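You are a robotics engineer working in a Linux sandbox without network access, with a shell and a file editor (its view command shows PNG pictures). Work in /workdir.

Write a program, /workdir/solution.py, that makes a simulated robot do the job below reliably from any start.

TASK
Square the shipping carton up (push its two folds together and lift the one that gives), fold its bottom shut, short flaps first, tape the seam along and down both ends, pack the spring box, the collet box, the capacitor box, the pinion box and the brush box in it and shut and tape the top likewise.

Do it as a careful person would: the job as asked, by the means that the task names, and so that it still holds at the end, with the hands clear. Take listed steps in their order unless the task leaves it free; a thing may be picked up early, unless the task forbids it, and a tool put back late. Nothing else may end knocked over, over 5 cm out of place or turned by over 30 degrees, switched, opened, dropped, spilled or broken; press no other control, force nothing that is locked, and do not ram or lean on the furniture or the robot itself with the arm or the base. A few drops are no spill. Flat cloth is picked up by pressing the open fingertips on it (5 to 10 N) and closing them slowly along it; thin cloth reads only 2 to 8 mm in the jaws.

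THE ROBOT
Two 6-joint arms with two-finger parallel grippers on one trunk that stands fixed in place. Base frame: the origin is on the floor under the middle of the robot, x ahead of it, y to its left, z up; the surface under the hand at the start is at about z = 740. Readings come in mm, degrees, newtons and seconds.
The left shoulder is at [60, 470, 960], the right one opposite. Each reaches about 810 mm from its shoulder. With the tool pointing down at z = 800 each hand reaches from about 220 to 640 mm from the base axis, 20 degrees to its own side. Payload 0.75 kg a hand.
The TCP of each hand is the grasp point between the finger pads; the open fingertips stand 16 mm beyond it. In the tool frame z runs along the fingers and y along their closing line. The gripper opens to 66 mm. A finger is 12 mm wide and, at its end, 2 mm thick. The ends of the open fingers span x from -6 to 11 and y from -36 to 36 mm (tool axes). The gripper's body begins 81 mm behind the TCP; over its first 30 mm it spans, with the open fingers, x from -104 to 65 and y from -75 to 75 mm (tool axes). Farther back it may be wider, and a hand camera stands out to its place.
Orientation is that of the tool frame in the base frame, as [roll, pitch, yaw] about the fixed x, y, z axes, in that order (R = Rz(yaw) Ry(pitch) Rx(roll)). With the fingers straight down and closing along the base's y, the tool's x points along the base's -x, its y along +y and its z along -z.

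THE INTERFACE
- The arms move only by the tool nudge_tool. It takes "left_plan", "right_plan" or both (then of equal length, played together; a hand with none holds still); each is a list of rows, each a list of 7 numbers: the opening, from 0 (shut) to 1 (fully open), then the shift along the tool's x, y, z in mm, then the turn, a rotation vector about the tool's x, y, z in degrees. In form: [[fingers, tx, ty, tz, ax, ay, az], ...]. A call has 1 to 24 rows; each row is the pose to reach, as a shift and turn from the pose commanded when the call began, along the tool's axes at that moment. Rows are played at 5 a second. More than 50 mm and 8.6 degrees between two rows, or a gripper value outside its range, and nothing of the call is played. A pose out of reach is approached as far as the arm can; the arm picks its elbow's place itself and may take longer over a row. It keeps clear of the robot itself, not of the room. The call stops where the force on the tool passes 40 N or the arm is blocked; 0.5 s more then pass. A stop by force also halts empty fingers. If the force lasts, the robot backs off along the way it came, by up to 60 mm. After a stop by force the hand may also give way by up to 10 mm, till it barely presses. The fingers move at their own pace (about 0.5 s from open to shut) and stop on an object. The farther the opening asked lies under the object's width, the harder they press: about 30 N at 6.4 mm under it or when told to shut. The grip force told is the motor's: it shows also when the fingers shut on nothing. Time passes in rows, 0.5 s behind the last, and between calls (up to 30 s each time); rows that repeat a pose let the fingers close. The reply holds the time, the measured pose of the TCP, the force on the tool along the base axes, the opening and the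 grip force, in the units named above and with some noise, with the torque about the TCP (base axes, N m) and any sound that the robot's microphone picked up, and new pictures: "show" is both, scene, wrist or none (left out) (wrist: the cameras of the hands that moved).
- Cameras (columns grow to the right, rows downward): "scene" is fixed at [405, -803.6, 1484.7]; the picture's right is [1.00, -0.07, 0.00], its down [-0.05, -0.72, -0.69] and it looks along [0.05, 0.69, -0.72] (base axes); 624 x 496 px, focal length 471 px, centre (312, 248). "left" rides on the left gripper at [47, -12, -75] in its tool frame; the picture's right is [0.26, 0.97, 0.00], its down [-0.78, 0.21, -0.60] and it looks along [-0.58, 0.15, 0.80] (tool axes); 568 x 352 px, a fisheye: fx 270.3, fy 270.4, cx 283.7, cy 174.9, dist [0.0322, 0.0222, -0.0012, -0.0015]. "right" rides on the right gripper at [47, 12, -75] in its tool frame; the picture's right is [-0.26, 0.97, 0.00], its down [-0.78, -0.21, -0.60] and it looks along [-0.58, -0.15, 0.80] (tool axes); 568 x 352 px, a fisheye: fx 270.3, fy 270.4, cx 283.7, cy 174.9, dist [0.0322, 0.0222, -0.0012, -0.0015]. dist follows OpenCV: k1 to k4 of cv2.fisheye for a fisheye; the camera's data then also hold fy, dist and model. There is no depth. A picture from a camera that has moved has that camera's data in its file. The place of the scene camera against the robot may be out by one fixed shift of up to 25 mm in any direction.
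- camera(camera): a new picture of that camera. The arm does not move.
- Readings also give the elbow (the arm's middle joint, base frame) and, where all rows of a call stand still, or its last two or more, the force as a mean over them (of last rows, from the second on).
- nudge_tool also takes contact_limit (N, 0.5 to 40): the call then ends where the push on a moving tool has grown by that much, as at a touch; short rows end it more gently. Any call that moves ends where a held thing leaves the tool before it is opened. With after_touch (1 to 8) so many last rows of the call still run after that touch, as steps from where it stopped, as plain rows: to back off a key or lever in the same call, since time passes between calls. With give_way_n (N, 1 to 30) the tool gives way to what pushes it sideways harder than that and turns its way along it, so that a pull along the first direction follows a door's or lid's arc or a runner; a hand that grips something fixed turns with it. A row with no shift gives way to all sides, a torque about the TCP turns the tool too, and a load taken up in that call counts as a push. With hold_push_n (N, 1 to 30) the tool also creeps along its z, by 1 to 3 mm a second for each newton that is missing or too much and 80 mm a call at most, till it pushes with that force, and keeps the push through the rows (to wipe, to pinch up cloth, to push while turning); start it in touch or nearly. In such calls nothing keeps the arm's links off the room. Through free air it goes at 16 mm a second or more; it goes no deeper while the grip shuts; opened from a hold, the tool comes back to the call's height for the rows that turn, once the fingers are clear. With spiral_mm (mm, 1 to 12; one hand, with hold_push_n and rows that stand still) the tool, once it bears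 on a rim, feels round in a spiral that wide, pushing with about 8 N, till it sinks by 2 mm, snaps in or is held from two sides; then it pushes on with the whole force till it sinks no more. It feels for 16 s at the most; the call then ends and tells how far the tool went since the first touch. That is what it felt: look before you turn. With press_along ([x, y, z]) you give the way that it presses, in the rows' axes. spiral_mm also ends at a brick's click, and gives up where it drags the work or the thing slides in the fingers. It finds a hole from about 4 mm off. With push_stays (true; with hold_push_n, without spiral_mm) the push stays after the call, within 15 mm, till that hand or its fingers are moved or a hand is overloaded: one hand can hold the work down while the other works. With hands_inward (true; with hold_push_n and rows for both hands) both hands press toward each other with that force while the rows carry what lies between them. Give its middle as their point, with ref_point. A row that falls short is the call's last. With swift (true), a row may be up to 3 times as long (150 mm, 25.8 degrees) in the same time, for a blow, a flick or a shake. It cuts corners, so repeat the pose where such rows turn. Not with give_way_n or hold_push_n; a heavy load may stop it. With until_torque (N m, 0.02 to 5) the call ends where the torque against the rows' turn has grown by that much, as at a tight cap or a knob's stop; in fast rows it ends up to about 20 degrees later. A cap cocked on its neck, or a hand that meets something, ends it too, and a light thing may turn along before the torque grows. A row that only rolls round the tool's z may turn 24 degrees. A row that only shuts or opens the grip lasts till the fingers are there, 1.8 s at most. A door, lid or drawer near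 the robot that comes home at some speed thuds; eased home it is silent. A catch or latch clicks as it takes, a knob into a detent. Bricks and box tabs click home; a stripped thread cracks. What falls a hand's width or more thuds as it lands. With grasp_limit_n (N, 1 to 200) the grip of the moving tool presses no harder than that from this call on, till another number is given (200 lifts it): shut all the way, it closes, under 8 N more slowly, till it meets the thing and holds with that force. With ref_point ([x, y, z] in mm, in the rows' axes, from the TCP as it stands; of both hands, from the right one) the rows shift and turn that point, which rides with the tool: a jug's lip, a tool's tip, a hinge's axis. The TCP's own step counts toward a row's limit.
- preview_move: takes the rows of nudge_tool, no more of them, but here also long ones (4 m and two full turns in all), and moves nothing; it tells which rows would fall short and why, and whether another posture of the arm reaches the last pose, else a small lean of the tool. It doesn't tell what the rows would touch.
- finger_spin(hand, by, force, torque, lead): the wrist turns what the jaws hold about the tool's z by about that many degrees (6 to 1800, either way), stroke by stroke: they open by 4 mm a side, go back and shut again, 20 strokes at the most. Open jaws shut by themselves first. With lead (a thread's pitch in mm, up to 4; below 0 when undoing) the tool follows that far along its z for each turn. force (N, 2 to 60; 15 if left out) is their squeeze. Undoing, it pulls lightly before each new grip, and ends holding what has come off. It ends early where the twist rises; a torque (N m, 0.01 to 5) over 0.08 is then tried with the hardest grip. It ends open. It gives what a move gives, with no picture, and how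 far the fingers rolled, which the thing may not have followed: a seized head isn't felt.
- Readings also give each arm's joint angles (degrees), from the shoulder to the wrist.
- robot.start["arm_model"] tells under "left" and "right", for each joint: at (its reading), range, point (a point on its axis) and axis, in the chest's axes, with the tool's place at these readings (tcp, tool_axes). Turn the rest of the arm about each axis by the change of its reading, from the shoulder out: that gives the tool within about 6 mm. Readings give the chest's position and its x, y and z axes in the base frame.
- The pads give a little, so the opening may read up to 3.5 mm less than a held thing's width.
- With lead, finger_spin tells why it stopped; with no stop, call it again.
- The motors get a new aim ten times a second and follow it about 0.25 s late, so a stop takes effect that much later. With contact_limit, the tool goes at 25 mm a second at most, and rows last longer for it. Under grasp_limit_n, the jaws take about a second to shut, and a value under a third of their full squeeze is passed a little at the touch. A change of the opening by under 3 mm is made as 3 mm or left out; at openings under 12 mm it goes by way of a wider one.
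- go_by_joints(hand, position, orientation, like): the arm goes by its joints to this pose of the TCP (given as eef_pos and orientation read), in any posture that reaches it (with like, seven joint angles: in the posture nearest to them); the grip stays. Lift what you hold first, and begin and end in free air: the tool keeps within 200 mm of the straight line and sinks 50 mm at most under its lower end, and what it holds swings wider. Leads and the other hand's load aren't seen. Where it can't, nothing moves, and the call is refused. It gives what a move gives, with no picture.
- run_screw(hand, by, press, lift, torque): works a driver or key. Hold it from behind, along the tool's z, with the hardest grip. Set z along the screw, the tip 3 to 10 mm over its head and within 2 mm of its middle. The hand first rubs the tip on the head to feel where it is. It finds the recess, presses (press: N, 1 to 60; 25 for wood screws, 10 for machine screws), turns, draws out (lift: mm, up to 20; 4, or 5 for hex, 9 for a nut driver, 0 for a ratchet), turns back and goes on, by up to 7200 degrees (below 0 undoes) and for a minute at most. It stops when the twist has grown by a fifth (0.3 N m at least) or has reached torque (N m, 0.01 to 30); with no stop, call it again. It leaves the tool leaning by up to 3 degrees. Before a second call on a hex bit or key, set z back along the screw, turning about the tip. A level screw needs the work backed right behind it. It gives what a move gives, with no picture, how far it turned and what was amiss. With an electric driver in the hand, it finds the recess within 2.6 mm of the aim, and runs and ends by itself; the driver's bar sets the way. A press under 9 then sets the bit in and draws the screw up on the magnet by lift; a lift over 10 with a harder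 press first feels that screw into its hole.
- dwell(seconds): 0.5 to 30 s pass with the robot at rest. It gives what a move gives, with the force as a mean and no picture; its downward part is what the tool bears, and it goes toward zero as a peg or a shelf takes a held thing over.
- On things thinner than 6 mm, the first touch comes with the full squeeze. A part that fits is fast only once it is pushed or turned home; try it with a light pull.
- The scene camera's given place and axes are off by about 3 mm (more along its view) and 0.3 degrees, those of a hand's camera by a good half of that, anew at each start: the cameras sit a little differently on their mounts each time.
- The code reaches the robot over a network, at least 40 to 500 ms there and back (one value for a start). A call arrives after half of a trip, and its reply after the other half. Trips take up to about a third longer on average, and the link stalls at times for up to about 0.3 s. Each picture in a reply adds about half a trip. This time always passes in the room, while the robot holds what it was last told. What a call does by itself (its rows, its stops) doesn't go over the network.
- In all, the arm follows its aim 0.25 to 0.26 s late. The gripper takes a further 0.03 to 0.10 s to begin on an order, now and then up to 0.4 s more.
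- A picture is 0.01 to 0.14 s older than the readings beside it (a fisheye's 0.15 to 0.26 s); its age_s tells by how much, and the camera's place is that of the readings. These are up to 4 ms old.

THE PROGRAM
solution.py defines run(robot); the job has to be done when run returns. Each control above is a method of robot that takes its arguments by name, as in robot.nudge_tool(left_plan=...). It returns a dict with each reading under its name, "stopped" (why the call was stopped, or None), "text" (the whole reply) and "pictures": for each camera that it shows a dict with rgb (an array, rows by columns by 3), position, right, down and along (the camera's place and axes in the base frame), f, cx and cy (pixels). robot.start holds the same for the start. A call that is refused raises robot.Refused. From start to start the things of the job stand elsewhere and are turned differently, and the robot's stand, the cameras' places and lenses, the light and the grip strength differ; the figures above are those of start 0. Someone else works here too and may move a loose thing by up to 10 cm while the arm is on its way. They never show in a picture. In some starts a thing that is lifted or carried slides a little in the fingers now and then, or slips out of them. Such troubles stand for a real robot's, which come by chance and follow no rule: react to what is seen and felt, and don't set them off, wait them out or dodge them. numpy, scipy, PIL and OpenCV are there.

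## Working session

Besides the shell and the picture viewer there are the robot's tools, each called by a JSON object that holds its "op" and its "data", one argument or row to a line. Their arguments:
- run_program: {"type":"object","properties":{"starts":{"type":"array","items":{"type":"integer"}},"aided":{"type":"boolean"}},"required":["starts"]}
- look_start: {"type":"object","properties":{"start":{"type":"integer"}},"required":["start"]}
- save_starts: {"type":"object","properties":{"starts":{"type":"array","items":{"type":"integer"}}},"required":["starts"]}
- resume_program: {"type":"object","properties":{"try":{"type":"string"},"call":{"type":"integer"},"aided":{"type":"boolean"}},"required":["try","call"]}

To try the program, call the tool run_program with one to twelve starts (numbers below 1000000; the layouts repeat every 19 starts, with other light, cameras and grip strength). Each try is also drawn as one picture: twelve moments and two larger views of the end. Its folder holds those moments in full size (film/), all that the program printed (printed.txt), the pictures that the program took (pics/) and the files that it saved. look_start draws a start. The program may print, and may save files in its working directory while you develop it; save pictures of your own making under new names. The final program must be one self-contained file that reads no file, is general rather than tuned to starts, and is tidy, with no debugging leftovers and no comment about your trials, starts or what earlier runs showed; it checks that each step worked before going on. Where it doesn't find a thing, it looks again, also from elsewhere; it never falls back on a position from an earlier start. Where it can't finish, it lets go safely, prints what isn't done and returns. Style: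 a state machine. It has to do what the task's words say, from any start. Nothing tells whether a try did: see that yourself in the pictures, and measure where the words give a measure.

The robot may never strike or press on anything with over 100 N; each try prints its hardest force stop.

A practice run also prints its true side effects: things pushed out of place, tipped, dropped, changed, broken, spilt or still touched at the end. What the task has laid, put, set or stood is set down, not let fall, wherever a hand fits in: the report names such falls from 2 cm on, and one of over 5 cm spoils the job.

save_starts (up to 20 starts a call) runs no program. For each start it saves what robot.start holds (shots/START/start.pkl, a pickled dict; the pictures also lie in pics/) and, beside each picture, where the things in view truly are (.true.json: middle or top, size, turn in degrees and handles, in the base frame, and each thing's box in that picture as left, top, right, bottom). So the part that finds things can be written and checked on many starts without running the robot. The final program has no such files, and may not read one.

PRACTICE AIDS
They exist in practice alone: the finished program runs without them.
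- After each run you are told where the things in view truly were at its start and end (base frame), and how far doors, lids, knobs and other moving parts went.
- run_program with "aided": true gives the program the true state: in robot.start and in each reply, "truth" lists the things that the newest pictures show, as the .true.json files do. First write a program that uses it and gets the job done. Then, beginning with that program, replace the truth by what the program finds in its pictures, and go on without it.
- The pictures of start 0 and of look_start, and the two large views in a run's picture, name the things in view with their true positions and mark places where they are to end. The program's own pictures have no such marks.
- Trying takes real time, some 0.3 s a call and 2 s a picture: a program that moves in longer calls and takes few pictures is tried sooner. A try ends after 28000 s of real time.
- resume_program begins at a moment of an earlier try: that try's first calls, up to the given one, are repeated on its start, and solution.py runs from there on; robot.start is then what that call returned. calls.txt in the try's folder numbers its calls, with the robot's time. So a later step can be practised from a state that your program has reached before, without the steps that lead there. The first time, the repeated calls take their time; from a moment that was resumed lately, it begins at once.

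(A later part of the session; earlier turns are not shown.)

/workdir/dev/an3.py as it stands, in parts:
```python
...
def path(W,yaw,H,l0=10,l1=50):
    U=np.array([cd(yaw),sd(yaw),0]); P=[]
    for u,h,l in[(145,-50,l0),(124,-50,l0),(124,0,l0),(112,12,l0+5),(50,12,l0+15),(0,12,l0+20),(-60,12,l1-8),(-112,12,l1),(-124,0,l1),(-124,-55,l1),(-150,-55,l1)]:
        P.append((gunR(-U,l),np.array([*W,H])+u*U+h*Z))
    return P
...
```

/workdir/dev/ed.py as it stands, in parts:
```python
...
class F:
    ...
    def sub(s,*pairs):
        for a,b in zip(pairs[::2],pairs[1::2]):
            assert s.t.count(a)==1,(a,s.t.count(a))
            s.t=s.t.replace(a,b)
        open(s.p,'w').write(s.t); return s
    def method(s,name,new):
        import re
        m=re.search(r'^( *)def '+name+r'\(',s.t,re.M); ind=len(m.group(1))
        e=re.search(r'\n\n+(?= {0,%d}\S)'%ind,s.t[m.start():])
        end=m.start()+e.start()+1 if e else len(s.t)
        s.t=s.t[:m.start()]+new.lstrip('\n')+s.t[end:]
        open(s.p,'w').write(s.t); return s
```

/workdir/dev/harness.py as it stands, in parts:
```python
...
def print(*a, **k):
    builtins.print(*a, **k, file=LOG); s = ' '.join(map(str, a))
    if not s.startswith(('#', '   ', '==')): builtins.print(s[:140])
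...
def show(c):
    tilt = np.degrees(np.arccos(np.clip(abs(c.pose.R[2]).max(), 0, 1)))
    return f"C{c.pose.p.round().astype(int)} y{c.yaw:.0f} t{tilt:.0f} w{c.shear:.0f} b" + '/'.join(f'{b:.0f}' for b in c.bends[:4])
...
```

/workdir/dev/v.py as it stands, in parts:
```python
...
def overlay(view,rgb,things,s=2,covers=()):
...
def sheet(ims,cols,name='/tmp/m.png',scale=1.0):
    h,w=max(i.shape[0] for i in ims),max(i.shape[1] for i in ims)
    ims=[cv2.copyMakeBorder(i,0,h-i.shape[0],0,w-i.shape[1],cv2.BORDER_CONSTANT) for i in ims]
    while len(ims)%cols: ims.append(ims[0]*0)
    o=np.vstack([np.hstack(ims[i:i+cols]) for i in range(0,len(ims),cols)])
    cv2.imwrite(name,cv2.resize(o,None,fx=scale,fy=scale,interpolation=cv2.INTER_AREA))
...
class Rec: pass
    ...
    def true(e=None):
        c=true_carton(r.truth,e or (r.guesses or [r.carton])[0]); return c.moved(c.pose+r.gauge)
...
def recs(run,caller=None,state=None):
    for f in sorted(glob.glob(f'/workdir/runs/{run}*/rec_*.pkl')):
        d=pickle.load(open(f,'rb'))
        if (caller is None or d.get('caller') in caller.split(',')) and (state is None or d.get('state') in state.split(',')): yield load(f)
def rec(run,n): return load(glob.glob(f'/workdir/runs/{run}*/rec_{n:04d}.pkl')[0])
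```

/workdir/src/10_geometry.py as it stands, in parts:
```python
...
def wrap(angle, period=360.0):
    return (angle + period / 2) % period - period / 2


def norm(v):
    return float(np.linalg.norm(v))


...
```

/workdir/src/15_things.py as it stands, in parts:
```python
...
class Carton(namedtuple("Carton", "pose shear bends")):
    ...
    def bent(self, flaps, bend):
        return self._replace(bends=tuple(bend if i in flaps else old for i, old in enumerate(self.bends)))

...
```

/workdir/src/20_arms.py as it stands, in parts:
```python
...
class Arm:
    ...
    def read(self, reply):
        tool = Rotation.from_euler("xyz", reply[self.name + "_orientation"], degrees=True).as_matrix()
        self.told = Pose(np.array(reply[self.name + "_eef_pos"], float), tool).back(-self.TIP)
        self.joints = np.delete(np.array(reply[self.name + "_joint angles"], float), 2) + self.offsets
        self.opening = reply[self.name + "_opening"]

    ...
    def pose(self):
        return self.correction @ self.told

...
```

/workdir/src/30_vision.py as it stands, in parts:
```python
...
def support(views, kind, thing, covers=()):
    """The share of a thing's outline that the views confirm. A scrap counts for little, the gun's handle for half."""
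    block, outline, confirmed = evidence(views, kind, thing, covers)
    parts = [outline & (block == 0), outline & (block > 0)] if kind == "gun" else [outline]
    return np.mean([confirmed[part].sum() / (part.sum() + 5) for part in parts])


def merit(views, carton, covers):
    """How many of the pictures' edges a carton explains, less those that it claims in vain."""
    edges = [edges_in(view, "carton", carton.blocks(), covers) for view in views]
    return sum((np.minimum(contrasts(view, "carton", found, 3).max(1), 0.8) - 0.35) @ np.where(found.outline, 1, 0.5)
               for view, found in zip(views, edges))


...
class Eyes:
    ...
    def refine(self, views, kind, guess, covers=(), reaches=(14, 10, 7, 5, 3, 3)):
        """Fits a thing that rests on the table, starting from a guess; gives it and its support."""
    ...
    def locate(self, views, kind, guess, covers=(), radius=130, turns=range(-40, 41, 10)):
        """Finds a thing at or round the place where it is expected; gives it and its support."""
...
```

```bash
cd /workdir; cat dev/harness.py; cat dev/build.py; cat dev/v.py; cat dev/ed.py
```

```text
import pickle, sys, time
np.set_printoptions(suppress=True, precision=1, linewidth=200)
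import builtins
LOG = open('log.txt', 'w', buffering=1)
def print(*a, **k):
    builtins.print(*a, **k, file=LOG); s = ' '.join(map(str, a))
    if not s.startswith(('#', '   ', '==')): builtins.print(s[:140])
class Counted:
    def __init__(s, robot, n=0): s._r, s.n, s.start, s.Refused, s.last, s.heard = robot, n, robot.start, robot.Refused, robot.start, []
    def __getattr__(s, name):
        if name.startswith('__'): raise AttributeError(name)
        def f(**kw):
            s.n += 1
            rep = getattr(s._r, name)(**kw)
            if 'left_eef_pos' in rep: s.last = rep
            for l in rep['text'].split('\n'):
                if 'heard' in l: s.heard.append(l.replace('heard: ', ''))
                if 'out of reach' in l or 'would meet' in l: print('!!', s.n, l[:160])
            if rep.get('stopped'): print('!! STOP', s.n, rep['stopped'][:160])
            return rep
        return f
def true_carton(T, expected):
    g = lambda n: T.get('shipping carton' + n)
    def fit(shear):
        c = Carton(Pose(np.zeros(3), np.eye(3)), shear, (0.0,) * 8); A, B = [], []
        for i, n in enumerate([' right', ' back', ' left', ' front']):
            w = g(n + ' wall' if i < 3 else '')
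            if w: A.append(c.wall(i).p); B.append(w['centre'])
            for j, e in enumerate([' bottom flap', ' top flap']):
                if g(n + e):
                    f = c.flap(i + 4 * j); A += [f.p, f.at([60, 0, 0])]; B += [g(n + e)['pivot'], np.array(g(n + e)['pivot']) + 60 * np.array(g(n + e)['axis'])]
        A, B = np.array(A), np.array(B); R = Rotation.align_vectors(B - B.mean(0), A - A.mean(0))[0].as_matrix(); p = B.mean(0) - R @ A.mean(0)
        return np.abs(A @ R.T + p - B).mean(), R, p
    if sum('carton' in n and 'inside' not in n for n in T) < 2: raise KeyError
    lw = g(' left wall') or g(' right wall')
    shear = lw['now'] if lw else optimize.minimize_scalar(lambda a: fit(a)[0], bounds=(1, 140)).x
    err, R, p = fit(shear)
    if err > 2: print('TRUTH FIT', err)
    names = [' right', ' back', ' left', ' front']; ends = [' bottom flap', ' top flap']
    if R[2, 2] < -0.7 or R[2, 2] < 0.5 and expected and R[:, 2] @ expected.pose.R[:, 2] < -0.5:
        R = R @ turn(X, 180); shear = 180 - shear; names = [' right', ' front', ' left', ' back']; ends = ends[::-1]
    old = expected.bends if expected else (0.0,) * 8
    return Carton(Pose(p, R), shear, tuple(g(n + e)['now'] if g(n + e) else old[4 * j + i] for j, e in enumerate(ends) for i, n in enumerate(names)))
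def show(c):
    tilt = np.degrees(np.arccos(np.clip(abs(c.pose.R[2]).max(), 0, 1)))
    return f"C{c.pose.p.round().astype(int)} y{c.yaw:.0f} t{tilt:.0f} w{c.shear:.0f} b" + '/'.join(f'{b:.0f}' for b in c.bends[:4])
class Dev:
    T, gauge, depth, job, state, n0, t0 = {}, np.zeros(3), 0, None, '', 0, time.time()
def truth_of(rep): return {t['name']: t for t in rep.get('truth', [])}
def true_gun(T, guess):
    t = T['red tape gun']; c, h = np.array(t['centre']), np.array(t['handles'][0])
    return Pose(c + Dev.gauge, axes(h - c, guess.R[:, 1]) @ axes(np.array([-94., -17, 0]), Y).T)
def gauged(T, expected):
    c = true_carton(T, expected); return c.moved(c.pose + Dev.gauge)
def versus(kind, thing, share):
    T = Dev.T
    if thing is None: return f'{kind} none'
    try:
        if kind == 'carton':
            c = gauged(T, thing)
            return f"{share:.2f} d{(thing.pose.p - c.pose.p).round().astype(int)} y{wrap(thing.yaw - c.yaw, 180):.0f} w{thing.shear - c.shear:.0f} b" + '/'.join(f'{a - b:.0f}' for a, b in zip(thing.bends[:4], c.bends)) + '  ' + show(c)
        t = T['red tape gun' if kind == 'gun' else kind + ' box']
        return f"{kind[:3]} {share:.2f} d{(thing.pose.p - t['centre'] - Dev.gauge).round().astype(int)} y{wrap(azimuth(thing.pose.R[:, 0]) - t['yaw'], 360 if kind == 'gun' else 90):.0f}"
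    except Exception as e: return f'{kind[:3]} {share:.2f} at {thing.pose.p.round()} ?'
def logged(name, text):
    inner = getattr(Eyes, name)
    def f(s, *a, **k):
        Dev.depth += 1; t = time.process_time()
        try: r = inner(s, *a, **k)
        finally: Dev.depth -= 1
        if not Dev.depth: print(f'   {name}', text(s, a, r), f'{time.process_time() - t:.0f}s' * (time.process_time() - t > 3))
        return r
    setattr(Eyes, name, f)
def log_held(s, a, r):
    hand = s.rig.right.pose; out = f'{r[1]:.2f} hold{r[0].p.round()} s{azimuth([r[0].R[0, 2], -r[0].R[2, 2]]):.0f}'
    if 'red tape gun' in Dev.T:
        g = hand @ r[0].inverse(); out += f' roller error {g.R.T @ (g.at(Gun.ROLLER) - true_gun(Dev.T, g).at(Gun.ROLLER))}'
    return out
def log_calibrate(s, a, r):
    if 'shipping carton' in Dev.flat: Dev.gauge = r.pose.p - true_carton(Dev.flat, r).pose.p
    return f'gauge {Dev.gauge} ' + ' '.join(f'{x.offsets} {x.base}' for x in s.rig.arms)
logged('carton', lambda s, a, r: versus('carton', *r))
for _n in ('locate', 'find', 'refine'): logged(_n, lambda s, a, r: versus(a[1], *r))
logged('free_places', lambda s, a, r: f'{len(r)} {r.min(0)[:2]} {r.max(0)[:2]}')
logged('held_gun', log_held); logged('calibrate', log_calibrate); logged('tape_is_whole', lambda s, a, r: r)
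def plain(v):
    if isinstance(v, (Pose, Carton, Box, Gun)): return (type(v).__name__, *[plain(u) for u in v])
    if isinstance(v, dict): return {k: plain(u) for k, u in v.items()}
    return [plain(u) for u in v] if isinstance(v, list) else v
def views(s, *names):
    out, pics, T = [], {}, {}
    for name in names:
        rep = s.rig.call('camera', camera=name); pics[name] = picture = dict(rep['pictures'][name]); T.update(truth_of(rep))
        view = View(name, picture, s.arms[name].correction if name in s.arms else s.scene_correction, s.rig.arms)
        view.table = s.table[name]; out.append(view)
    Dev.T = T = {**truth_of(s.rig.robot.last), **T}; job = Dev.job
    if Dev.state == 'survey': Dev.flat = {**getattr(Dev, 'flat', {}), **T}
    if CFG.get('rec', '1') == '1':
        for p in pics.values(): p['rgb'] = cv2.imencode('.png', np.asarray(p['rgb'])[:, :, ::-1])[1].tobytes()
        pickle.dump(dict(state=Dev.state, caller=sys._getframe(1).f_code.co_name, pics=pics, truth=T, gauge=Dev.gauge, table=s.table, scene=plain(s.scene_correction),
                         last={k: v for k, v in s.rig.robot.last.items() if k not in ('pictures', 'truth', 'text')}, calib=[(a.offsets, a.base) for a in s.rig.arms],
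                         **{k: plain(getattr(job, k)) for k in ('carton', 'guesses', 'boxes', 'gun', 'gun_hold', 'taped')}), open(f'rec_{s.rig.robot.n:04d}.pkl', 'wb'))
    return out
Eyes.views = views
class Stop(BaseException): pass
def note(job, what):
    rig = job.rig
    if callable(what):
        Dev.state = name = what.__name__; job.tries[name] -= 1; save(job, name); job.tries[name] += 1
        if name != 'inspect': print(f"== #{rig.robot.n} t={rig.robot.last['clock']:.0f} r={time.time() - Dev.t0:.0f} {name}")
        if name == CFG.get('stop') and rig.robot.n > Dev.n0:
            Dev.stops = getattr(Dev, 'stops', 0) + 1
            if Dev.stops > int(CFG.get('after', 0)): raise Stop
        return
    out = f'#{rig.robot.n} {what} '
    out += ' '.join(f"{a.name[0]}{(a.pose.p - a.target.p).round().astype(int)}o{a.opening:.0f}" for a in rig.arms if np.abs(a.aim - job.PARKED).max() > 1 and a.name[0] in CFG.get('arms', 'lr'))
    T = truth_of(rig.robot.last)
    try: c = gauged(T, job.carton); out += ' ' + show(c) * (show(c) != getattr(Dev, 'shown', '')); Dev.shown = show(c)
    except Exception as e: c = None
    if job.gun_hold is not None and c and 'red tape gun' in T:
        g = c.lid.inverse() @ true_gun(T, job.right.pose @ job.gun_hold.inverse())
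        out += f" roller{g.at(Gun.ROLLER).round().astype(int)} lean{azimuth([-g.R[2, 0], g.R[0, 0]]):.0f}"
        h = (c.lid @ g).inverse() @ job.right.pose; out += f" hold{h.p.round().astype(int)} s{azimuth([h.R[0, 2], -h.R[2, 2]]):.0f}"
    if isinstance(what, tuple) and what[1:2] and str(what[1]) + ' box' in T and c and what[0] == 'down':
        t = T[what[1] + ' box']; out += f" box{c.pose.local(t['centre'] + Dev.gauge).round().astype(int)} y{wrap(t['yaw'] - c.yaw, 90):.0f} t{t.get('tilt')}"
    for name in CFG.get('snap', '').split(',') if CFG.get('snap') and Dev.state in CFG.get('snapin', Dev.state) else []:
        cv2.imwrite(f'snap_{rig.robot.n:04d}_{name}.png', np.asarray(rig.call('camera', camera=name)['pictures'][name]['rgb'])[:, :, ::-1])
    print(out, *[h[:40] for h in rig.robot.heard]); rig.robot.heard.clear()
Job.note = note
_play = Rig.play; PLAYS = open('plays.txt', 'w', buffering=1)
def play(s, tracks, **o):
    _play(s, tracks, **o)
    for a in tracks:
        sent = min(a.postures(a.sent + a.base), key=lambda q: np.abs(q - a.aim).sum()) + a.offsets
        PLAYS.write(repr((s.robot.n, Dev.state, a.name, bool(a.synced), a.load is not None, *[np.round(v, 3).tolist() for v in (a.aim, a.drift, a.trim, a.push, a.joints, sent)])) + '\n')
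Rig.play = play
Rig.note = lambda s, what: note(Dev.job, what)
def save(job, name):
    rig = job.rig; robot, obs = rig.robot, rig.obstacles; rig.robot = rig.obstacles = None
    pickle.dump((job, Dev.gauge), open(f'ck_{robot.n:04d}_{name}.pkl', 'wb')); rig.robot, rig.obstacles = robot, obs
class Loader(pickle.Unpickler):
    def find_class(s, m, n): return globals()[n] if n in globals() and not m.startswith(('numpy', 'scipy', 'builtins', 'collections')) else super().find_class(m, n)
def run(robot):
    import types
    m = sys.modules.get(Job.__module__)
    if m is None or getattr(m, 'Job', None) is not Job:
        m = sys.modules[Job.__module__] = types.ModuleType(Job.__module__); m.__dict__.update(globals())
    Dev.t0 = time.time()
    if 'resume' in CFG:
        Dev.n0 = int(CFG['resume'].split('/')[-1].split('_')[1])
        job, Dev.gauge = Loader(open(CFG['resume'], 'rb')).load(); job.rig.robot = Counted(robot, Dev.n0)
        job.rig.obstacles = lambda: job.clutter() + (job.carton.blocks() if job.carton else [])
        fresh = Job(types.SimpleNamespace(start={**robot.start, 'pictures': {'scene': {'position': [0, 0, 0]}}})); job.__dict__ = {**fresh.__dict__, **job.__dict__}; job.eyes.__dict__ = {**fresh.eyes.__dict__, **job.eyes.__dict__}
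        job.rig.__dict__ = {**fresh.rig.__dict__, **job.rig.__dict__}
        for a in job.rig.arms: a.__dict__ = {**Arm(a.name, robot.start).__dict__, **a.__dict__}
    else: job = Job(Counted(robot))
    Dev.job = job
    try: globals()[CFG['at']](job) if 'at' in CFG else job.run()
    except Stop: pass
    print('\n' * 0 + f'end r={time.time() - Dev.t0:.0f} cpu={time.process_time():.0f}')
"""build.py [final] | build.py dev [key=value ...]   keys: resume=RUN:STATE[#n] stop=STATE truth=0/1"""
import sys,glob,pickle,os
src=''.join(open(f).read() for f in sorted(glob.glob('/workdir/src/*.py')))
a=sys.argv[1:]
if a and a[0]=='dev':
    cfg=dict(x.split('=',1) for x in a[1:])
    if 'resume' in cfg:
        run,name=cfg['resume'].split(':'); run=glob.glob(f'/workdir/runs/{run}*')[0]
        fs=sorted(glob.glob(f'{run}/ck_*_{name}.pkl')) or sorted(glob.glob(f'{run}/ck_{name}_*.pkl'))
        cfg['resume']=fs[int(cfg.get('nth',0))]; print('try',run[9:],'call',int(os.path.basename(cfg['resume']).split('_')[1]))
    src+='\n\nCFG = '+repr(cfg)+'\n'+open('/workdir/dev/harness.py').read()
    if cfg.get('at','').startswith('exp'): src+='\n'+open('/workdir/dev/exp.py').read()
open('/workdir/solution.py','w').write(src)
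compile(src,'solution.py','exec')
"""offline vision helpers"""
import sys,glob,pickle,json,time
exec(compile(''.join(open(f).read() for f in sorted(glob.glob('/workdir/src/*.py'))),'src','exec'))
np.set_printoptions(suppress=True, precision=1, linewidth=200)
def truth(s):
    T={}
    for c in('scene','left','right'):
        for t in json.load(open(f'/workdir/shots/{s}/pics/000_{c}.true.json'))['things']: T[t['name']]=t
    return T
def overlay(view,rgb,things,s=2,covers=()):
    im=cv2.resize(np.ascontiguousarray(rgb[:,:,::-1]),None,fx=s,fy=s,interpolation=cv2.INTER_CUBIC)
    m=cv2.resize(view.clear,None,fx=s,fy=s,interpolation=cv2.INTER_NEAREST)<0.5
    im[m]=im[m]*0.8+np.array([35,0,20])
    for kind,thing in things:
        e=edges_in(view,kind,thing.blocks(),covers)
        ok=contrasts(view,kind,e,2).max(1)>0.3
        for p,o,k in zip(e.pixel,e.outline,ok):
            cv2.circle(im,(((p+0.5)*s-0.5)*16).astype(int),18,((0,255,0) if o else (255,160,0)) if k else ((0,0,255) if o else (255,0,255)),-1,cv2.LINE_AA,4)
    return im
I=upright(np.zeros(3),0)
def sheet(ims,cols,name='/tmp/m.png',scale=1.0):
    h,w=max(i.shape[0] for i in ims),max(i.shape[1] for i in ims)
    ims=[cv2.copyMakeBorder(i,0,h-i.shape[0],0,w-i.shape[1],cv2.BORDER_CONSTANT) for i in ims]
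    while len(ims)%cols: ims.append(ims[0]*0)
    o=np.vstack([np.hstack(ims[i:i+cols]) for i in range(0,len(ims),cols)])
    cv2.imwrite(name,cv2.resize(o,None,fx=scale,fy=scale,interpolation=cv2.INTER_AREA))
class Plain(namedtuple('Plain','pose half')):
    def blocks(s): return [Block(s.pose,s.half)]
def flat_truth(T):
    t=T['shipping carton']; R=axes(-turn(Z,t['yaw'])@Y,heading(t['yaw']))
    return Carton(Pose(np.array(t['centre'])+R@[75,4.6,0],R),2.0,(0.0,)*8)
h=open('/workdir/dev/harness.py').read(); exec(h[h.index('def true_carton'):h.index('class Dev')])
def unplain(v):
    if isinstance(v,tuple) and v and isinstance(v[0],str): return globals()[v[0]](*[unplain(u) for u in v[1:]])
    if isinstance(v,dict): return {k:unplain(u) for k,u in v.items()}
    return [unplain(u) for u in v] if isinstance(v,list) else v
class Rec: pass
def load(f):
    r=Rec(); r.__dict__=pickle.load(open(f,'rb')); r.n=int(f[-8:-4]); r.name=f.split('/')[-2]+':%d'%r.n
    for k in('carton','guesses','boxes','gun','gun_hold','scene'): setattr(r,k,unplain(getattr(r,k)))
    r.arms=[Arm(n,r.last) for n in('left','right')]
    for a,c in zip(r.arms,r.calib): a.calibrate(*c)
    r.E=Eyes.__new__(Eyes); r.E.arms={a.name:a for a in r.arms}; r.views=[]
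    for n,p in r.pics.items():
        p['rgb']=cv2.imdecode(np.frombuffer(p['rgb'],np.uint8),1)[:,:,::-1]
        v=View(n,p,r.scene if n=='scene' else r.E.arms[n].correction,r.arms); v.table=r.table[n]; v.rgb=p['rgb']; r.views.append(v)
    r.covers=[b.blocks()[0] for b in r.boxes.values()]+(r.gun.bulk() if r.gun and r.gun_hold is None else [])
    def true(e=None):
        c=true_carton(r.truth,e or (r.guesses or [r.carton])[0]); return c.moved(c.pose+r.gauge)
    r.true=true
    return r
def recs(run,caller=None,state=None):
    for f in sorted(glob.glob(f'/workdir/runs/{run}*/rec_*.pkl')):
        d=pickle.load(open(f,'rb'))
        if (caller is None or d.get('caller') in caller.split(',')) and (state is None or d.get('state') in state.split(',')): yield load(f)
def rec(run,n): return load(glob.glob(f'/workdir/runs/{run}*/rec_{n:04d}.pkl')[0])
"""helpers for scripted edits"""
class F:
    def __init__(s,name):
        import glob; s.p=glob.glob(f'/workdir/src/{name}*.py')[0] if name[0].isdigit() else name; s.t=open(s.p).read()
    def sub(s,*pairs):
        for a,b in zip(pairs[::2],pairs[1::2]):
            assert s.t.count(a)==1,(a,s.t.count(a))
            s.t=s.t.replace(a,b)
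        open(s.p,'w').write(s.t); return s
    def method(s,name,new):
        import re
        m=re.search(r'^( *)def '+name+r'\(',s.t,re.M); ind=len(m.group(1))
        e=re.search(r'\n\n+(?= {0,%d}\S)'%ind,s.t[m.start():])
        end=m.start()+e.start()+1 if e else len(s.t)
        s.t=s.t[:m.start()]+new.lstrip('\n')+s.t[end:]
        open(s.p,'w').write(s.t); return s
```

```bash
cd /workdir
cat > dev/chk_carton.py <<'E'
exec(open('/workdir/dev/v.py').read())
import sys
for run in sys.argv[1:]:
  for r in recs(run,'inspect'):
    if not r.guesses: continue
    t=time.process_time()
    c,share=r.E.carton(r.views,r.guesses,r.covers)
    try: T=r.true(c)
    except Exception as e: print(r.name,'no truth'); continue
    db=np.array(c.bends[:4])-T.bends[:4]
    bad=norm(c.pose.p-T.pose.p)>8 or abs(wrap(c.yaw-T.yaw,180))>3 or abs(c.shear-T.shear)>4 or np.abs(db[[1,3]]).max()>9 or (np.abs(db[[0,2]]).max()>9 and max(T.bends[1:4:2])<35)
    print('BAD' if bad else '   ',r.name,f'{share:.2f}',(c.pose.p-T.pose.p).round(),round(wrap(c.yaw-T.yaw,180)),round(c.shear-T.shear),db.round(),show(T),f'{time.process_time()-t:.0f}s')
E
python - <<'E'
import sys; sys.path.insert(0,'dev')
from ed import F
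F('30').method('carton','''
    def carton(self, views, guesses, covers):
        """Finds the carton as the guess that suits the views best, trying every bend of each flap; gives it and its support."""
        def worth(carton):
            return merit(views, carton, covers)

        def swept(carton):
            for flap in (1, 3, 0, 2) if carton.shear > 14 and not carton.lying else ():
                if carton.bends[flap] != 90 and (flap % 2 or max(carton.bends[1:4:2]) < 35):
                    carton = max([carton] + [carton.bent([flap], bend) for bend in np.arange(-92.0, 101, 8)], key=worth)
            return self.refine(views, "carton", carton, covers, (7, 5, 3, 3))

        results = [swept(self.refine(views, "carton", guess, covers)[0]) for guess in guesses]
        for guess in guesses:
            if max(results, key=lambda result: worth(result[0]))[1] < self.PLAIN:
                results.append(swept(self.locate(views, "carton", guess, covers)[0]))
        return max(results, key=lambda result: worth(result[0]))
''')
E
(python dev/chk_carton.py 090_start0 090_start12 > /tmp/a.txt &  python dev/chk_carton.py 090_start18 090_start5 095 > /tmp/b.txt; wait); cat /tmp/a.txt /tmp/b.txt | grep -c . ; grep BAD /tmp/a.txt /tmp/b.txt; awk '{print $NF}' /tmp/a.txt /tmp/b.txt | sort -n | uniq -c
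```

```text
80
/tmp/a.txt:BAD 090_start0:378 0.83 [ 5.  7. -0.] -5 4 [-0.  1.  0. 20.] C[ 391 -192  864] y-30 t0 w88 b87/5/88/53 2s
/tmp/b.txt:BAD 090_start18:101 0.78 [-0.  7. -2.] -1 -4 [ 1.  0.  2. -1.] C[ 458 -150  814] y-90 t0 w68 b0/0/0/0 3s
/tmp/b.txt:BAD 090_start18:106 0.33 [-2. 30. -8.] -1 -13 [-10. -14.  12.   6.] C[ 458 -150  814] y-90 t0 w68 b0/0/0/0 3s
/tmp/b.txt:BAD 090_start18:111 0.45 [ -1.  57. -38.] 0 -43 [0. 6. 1. 6.] C[ 458 -150  814] y-90 t0 w68 b0/0/0/0 3s
/tmp/b.txt:BAD 090_start18:116 0.95 [ 2.  2. -0.] 0 0 [25.  0. -0.  0.] C[ 458 -150  814] y-90 t0 w68 b0/0/0/-5 1s
/tmp/b.txt:BAD 090_start5:571 0.81 [ 2.  1. -0.] -1 2 [ 2. 37.  3. 44.] C[ 440 -141  864] y-66 t0 w90 b88/53/87/46 0s
/tmp/b.txt:BAD 090_start5:613 0.66 [ 10.  17. -33.] -1 -1 [1. 8. 8. 2.] C[ 472 -138  823] y-43 t31 w90 b-0/1/0/4 5s
/tmp/b.txt:BAD 090_start5:628 0.57 [ 12.  21. -34.] 0 -1 [ -1.  13.   8. -37.] C[ 496 -114  824] y-44 t33 w91 b-0/1/0/44 7s
/tmp/b.txt:BAD 090_start5:633 0.55 [  8.  15. -34.] 0 -1 [  1.   8.  11. -26.] C[ 496 -114  824] y-44 t33 w91 b-0/1/0/44 6s
/tmp/b.txt:BAD 090_start5:650 0.55 [ 13.  22. -33.] 0 -2 [ -2.  13.   8. -42.] C[ 507 -120  824] y-45 t33 w92 b-0/1/0/46 7s
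/tmp/b.txt:BAD 090_start5:655 0.58 [ 10.  18. -33.] -1 -2 [ -2.   9.   9. -38.] C[ 507 -120  824] y-45 t33 w92 b-0/1/0/46 7s
/tmp/b.txt:BAD 090_start5:672 0.53 [ 12.  22. -34.] 0 -2 [ -2.  14.   8. -42.] C[ 536 -110  824] y-46 t33 w92 b-0/1/0/47 7s
/tmp/b.txt:BAD 090_start5:677 0.55 [ 12.  21. -34.] 0 -2 [ -1.  13.   9. -37.] C[ 536 -110  824] y-46 t33 w92 b-0/1/0/47 7s
/tmp/b.txt:BAD 090_start5:682 0.68 [ 15.  21. -34.] 0 0 [  0.  14.   2. -45.] C[ 536 -110  824] y-46 t33 w92 b-0/1/0/47 7s
/tmp/b.txt:BAD 090_start5:699 0.62 [ 15.  21. -34.] -1 -1 [  0.  16.   8. -32.] C[565 -93 824] y-43 t33 w92 b-3/0/0/47 6s
/tmp/b.txt:BAD 090_start5:716 0.64 [ 14.  18. -34.] -1 0 [  0. -76.   6. -38.] C[596 -86 824] y-49 t33 w92 b0/0/0/47 6s
      6 0s
      6 1s
     23 2s
     29 3s
      5 4s
      2 5s
      3 6s
      6 7s
```

```bash
cd /workdir; cat > /tmp/a.py <<'E'
exec(open('/workdir/dev/v.py').read())
ims=[]
for run,n in (('090_start18',101),('090_start18',106),('090_start5',571)):
    r=rec(run,n)
    print([show(g) for g in r.guesses])
    c,share=r.E.carton(r.views,r.guesses,r.covers)
    T=r.true(c)
    print(show(c),share,merit(r.views,c,r.covers),'true',show(T),support(r.views,'carton',T,r.covers),merit(r.views,T,r.covers))
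    ims+=[overlay(v,v.rgb,[('carton',c)],1,r.covers) for v in r.views]
sheet(ims,3)
E
python /tmp/a.py
```

```text
['C[463 -72 790] y-91 t0 w38 b0/0/0/0', 'C[463 -84 770] y-91 t0 w20 b0/0/0/0', 'C[463 -88 747] y-91 t0 w2 b0/0/0/0']
C[ 458 -143  811] y-91 t0 w64 b1/0/2/-1 0.7842105263157895 60.08876430243254 true C[ 458 -150  814] y-90 t0 w68 b0/0/0/0 0.9028871391076115 97.71767564117908
['C[463 -72 790] y-91 t0 w38 b0/0/0/0', 'C[463 -84 770] y-91 t0 w20 b0/0/0/0', 'C[463 -88 747] y-91 t0 w2 b0/0/0/0']
C[ 456 -120  805] y-91 t0 w55 b-10/-14/12/7 0.3308270676691729 -29.33609077334404 true C[ 458 -150  814] y-90 t0 w68 b0/0/0/0 0.9358288770053476 96.48939529061317
['C[ 445 -140  864] y-70 t0 w91 b90/90/90/90', 'C[ 438 -113  864] y-67 t0 w91 b90/90/90/90']
C[ 441 -140  864] y-67 t0 w92 b90/90/90/90 0.8071979434447301 131.59464937448502 true C[ 440 -141  864] y-66 t0 w90 b88/53/87/46 0.9221411192214112 185.92081022262573
```

View /tmp/m.png

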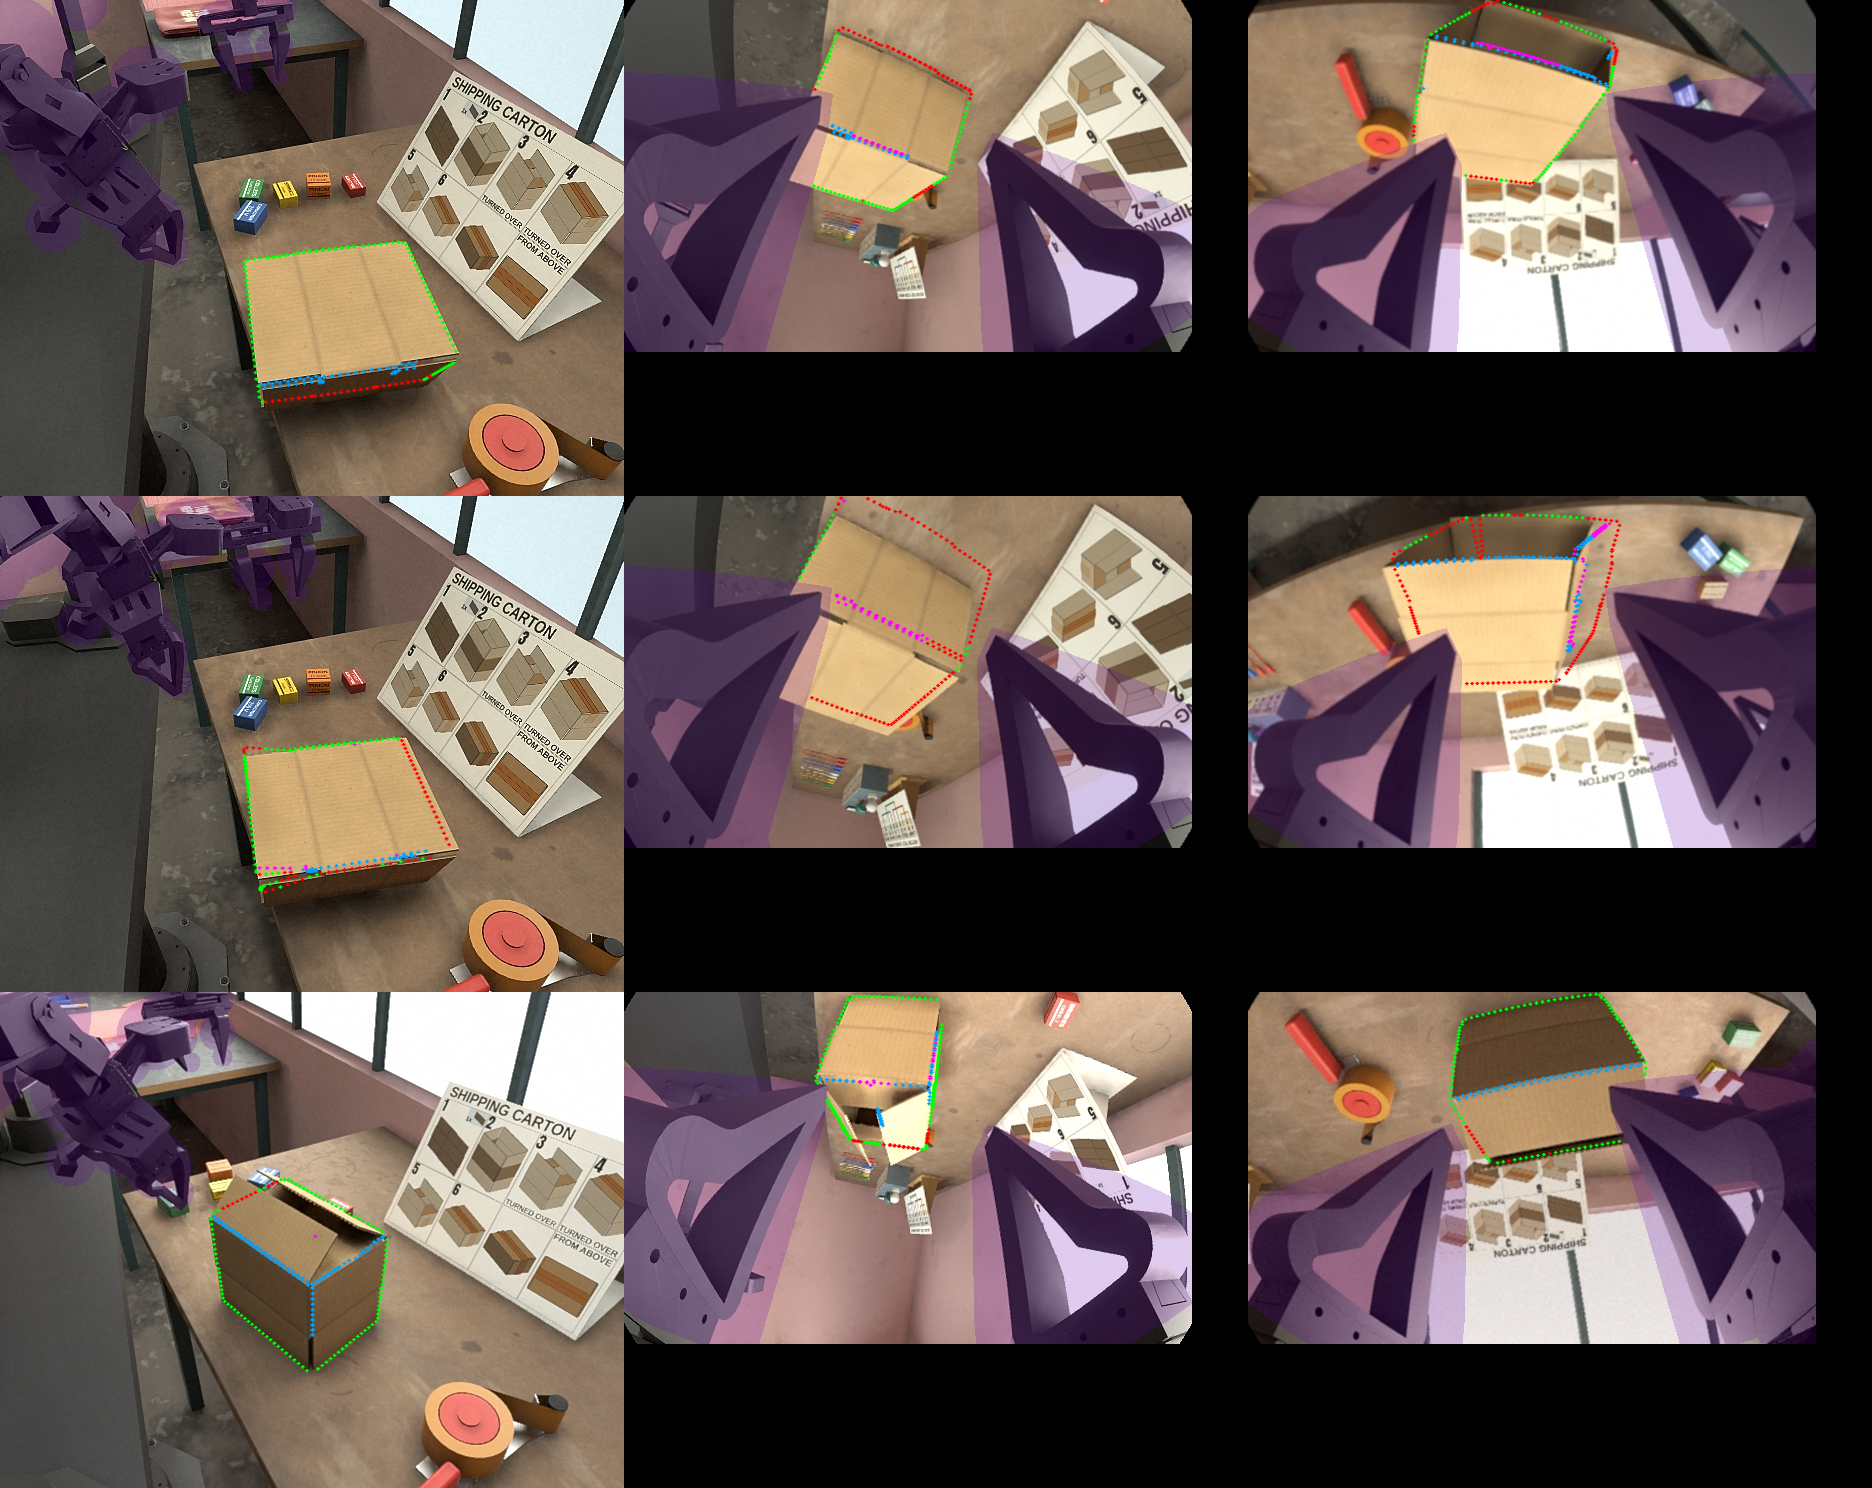

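```bash
cd /workdir; python - <<'E'
import sys; sys.path.insert(0,'dev')
from ed import F
F('40').sub('"spring": (-69, -36, 19, [180]), "brush": (70, -36, 19, [0])}','"spring": (-69, -34, 19, [180]), "brush": (70, -34, 19, [0])}')
E
python dev/build.py dev
```

```text
(no output)
```

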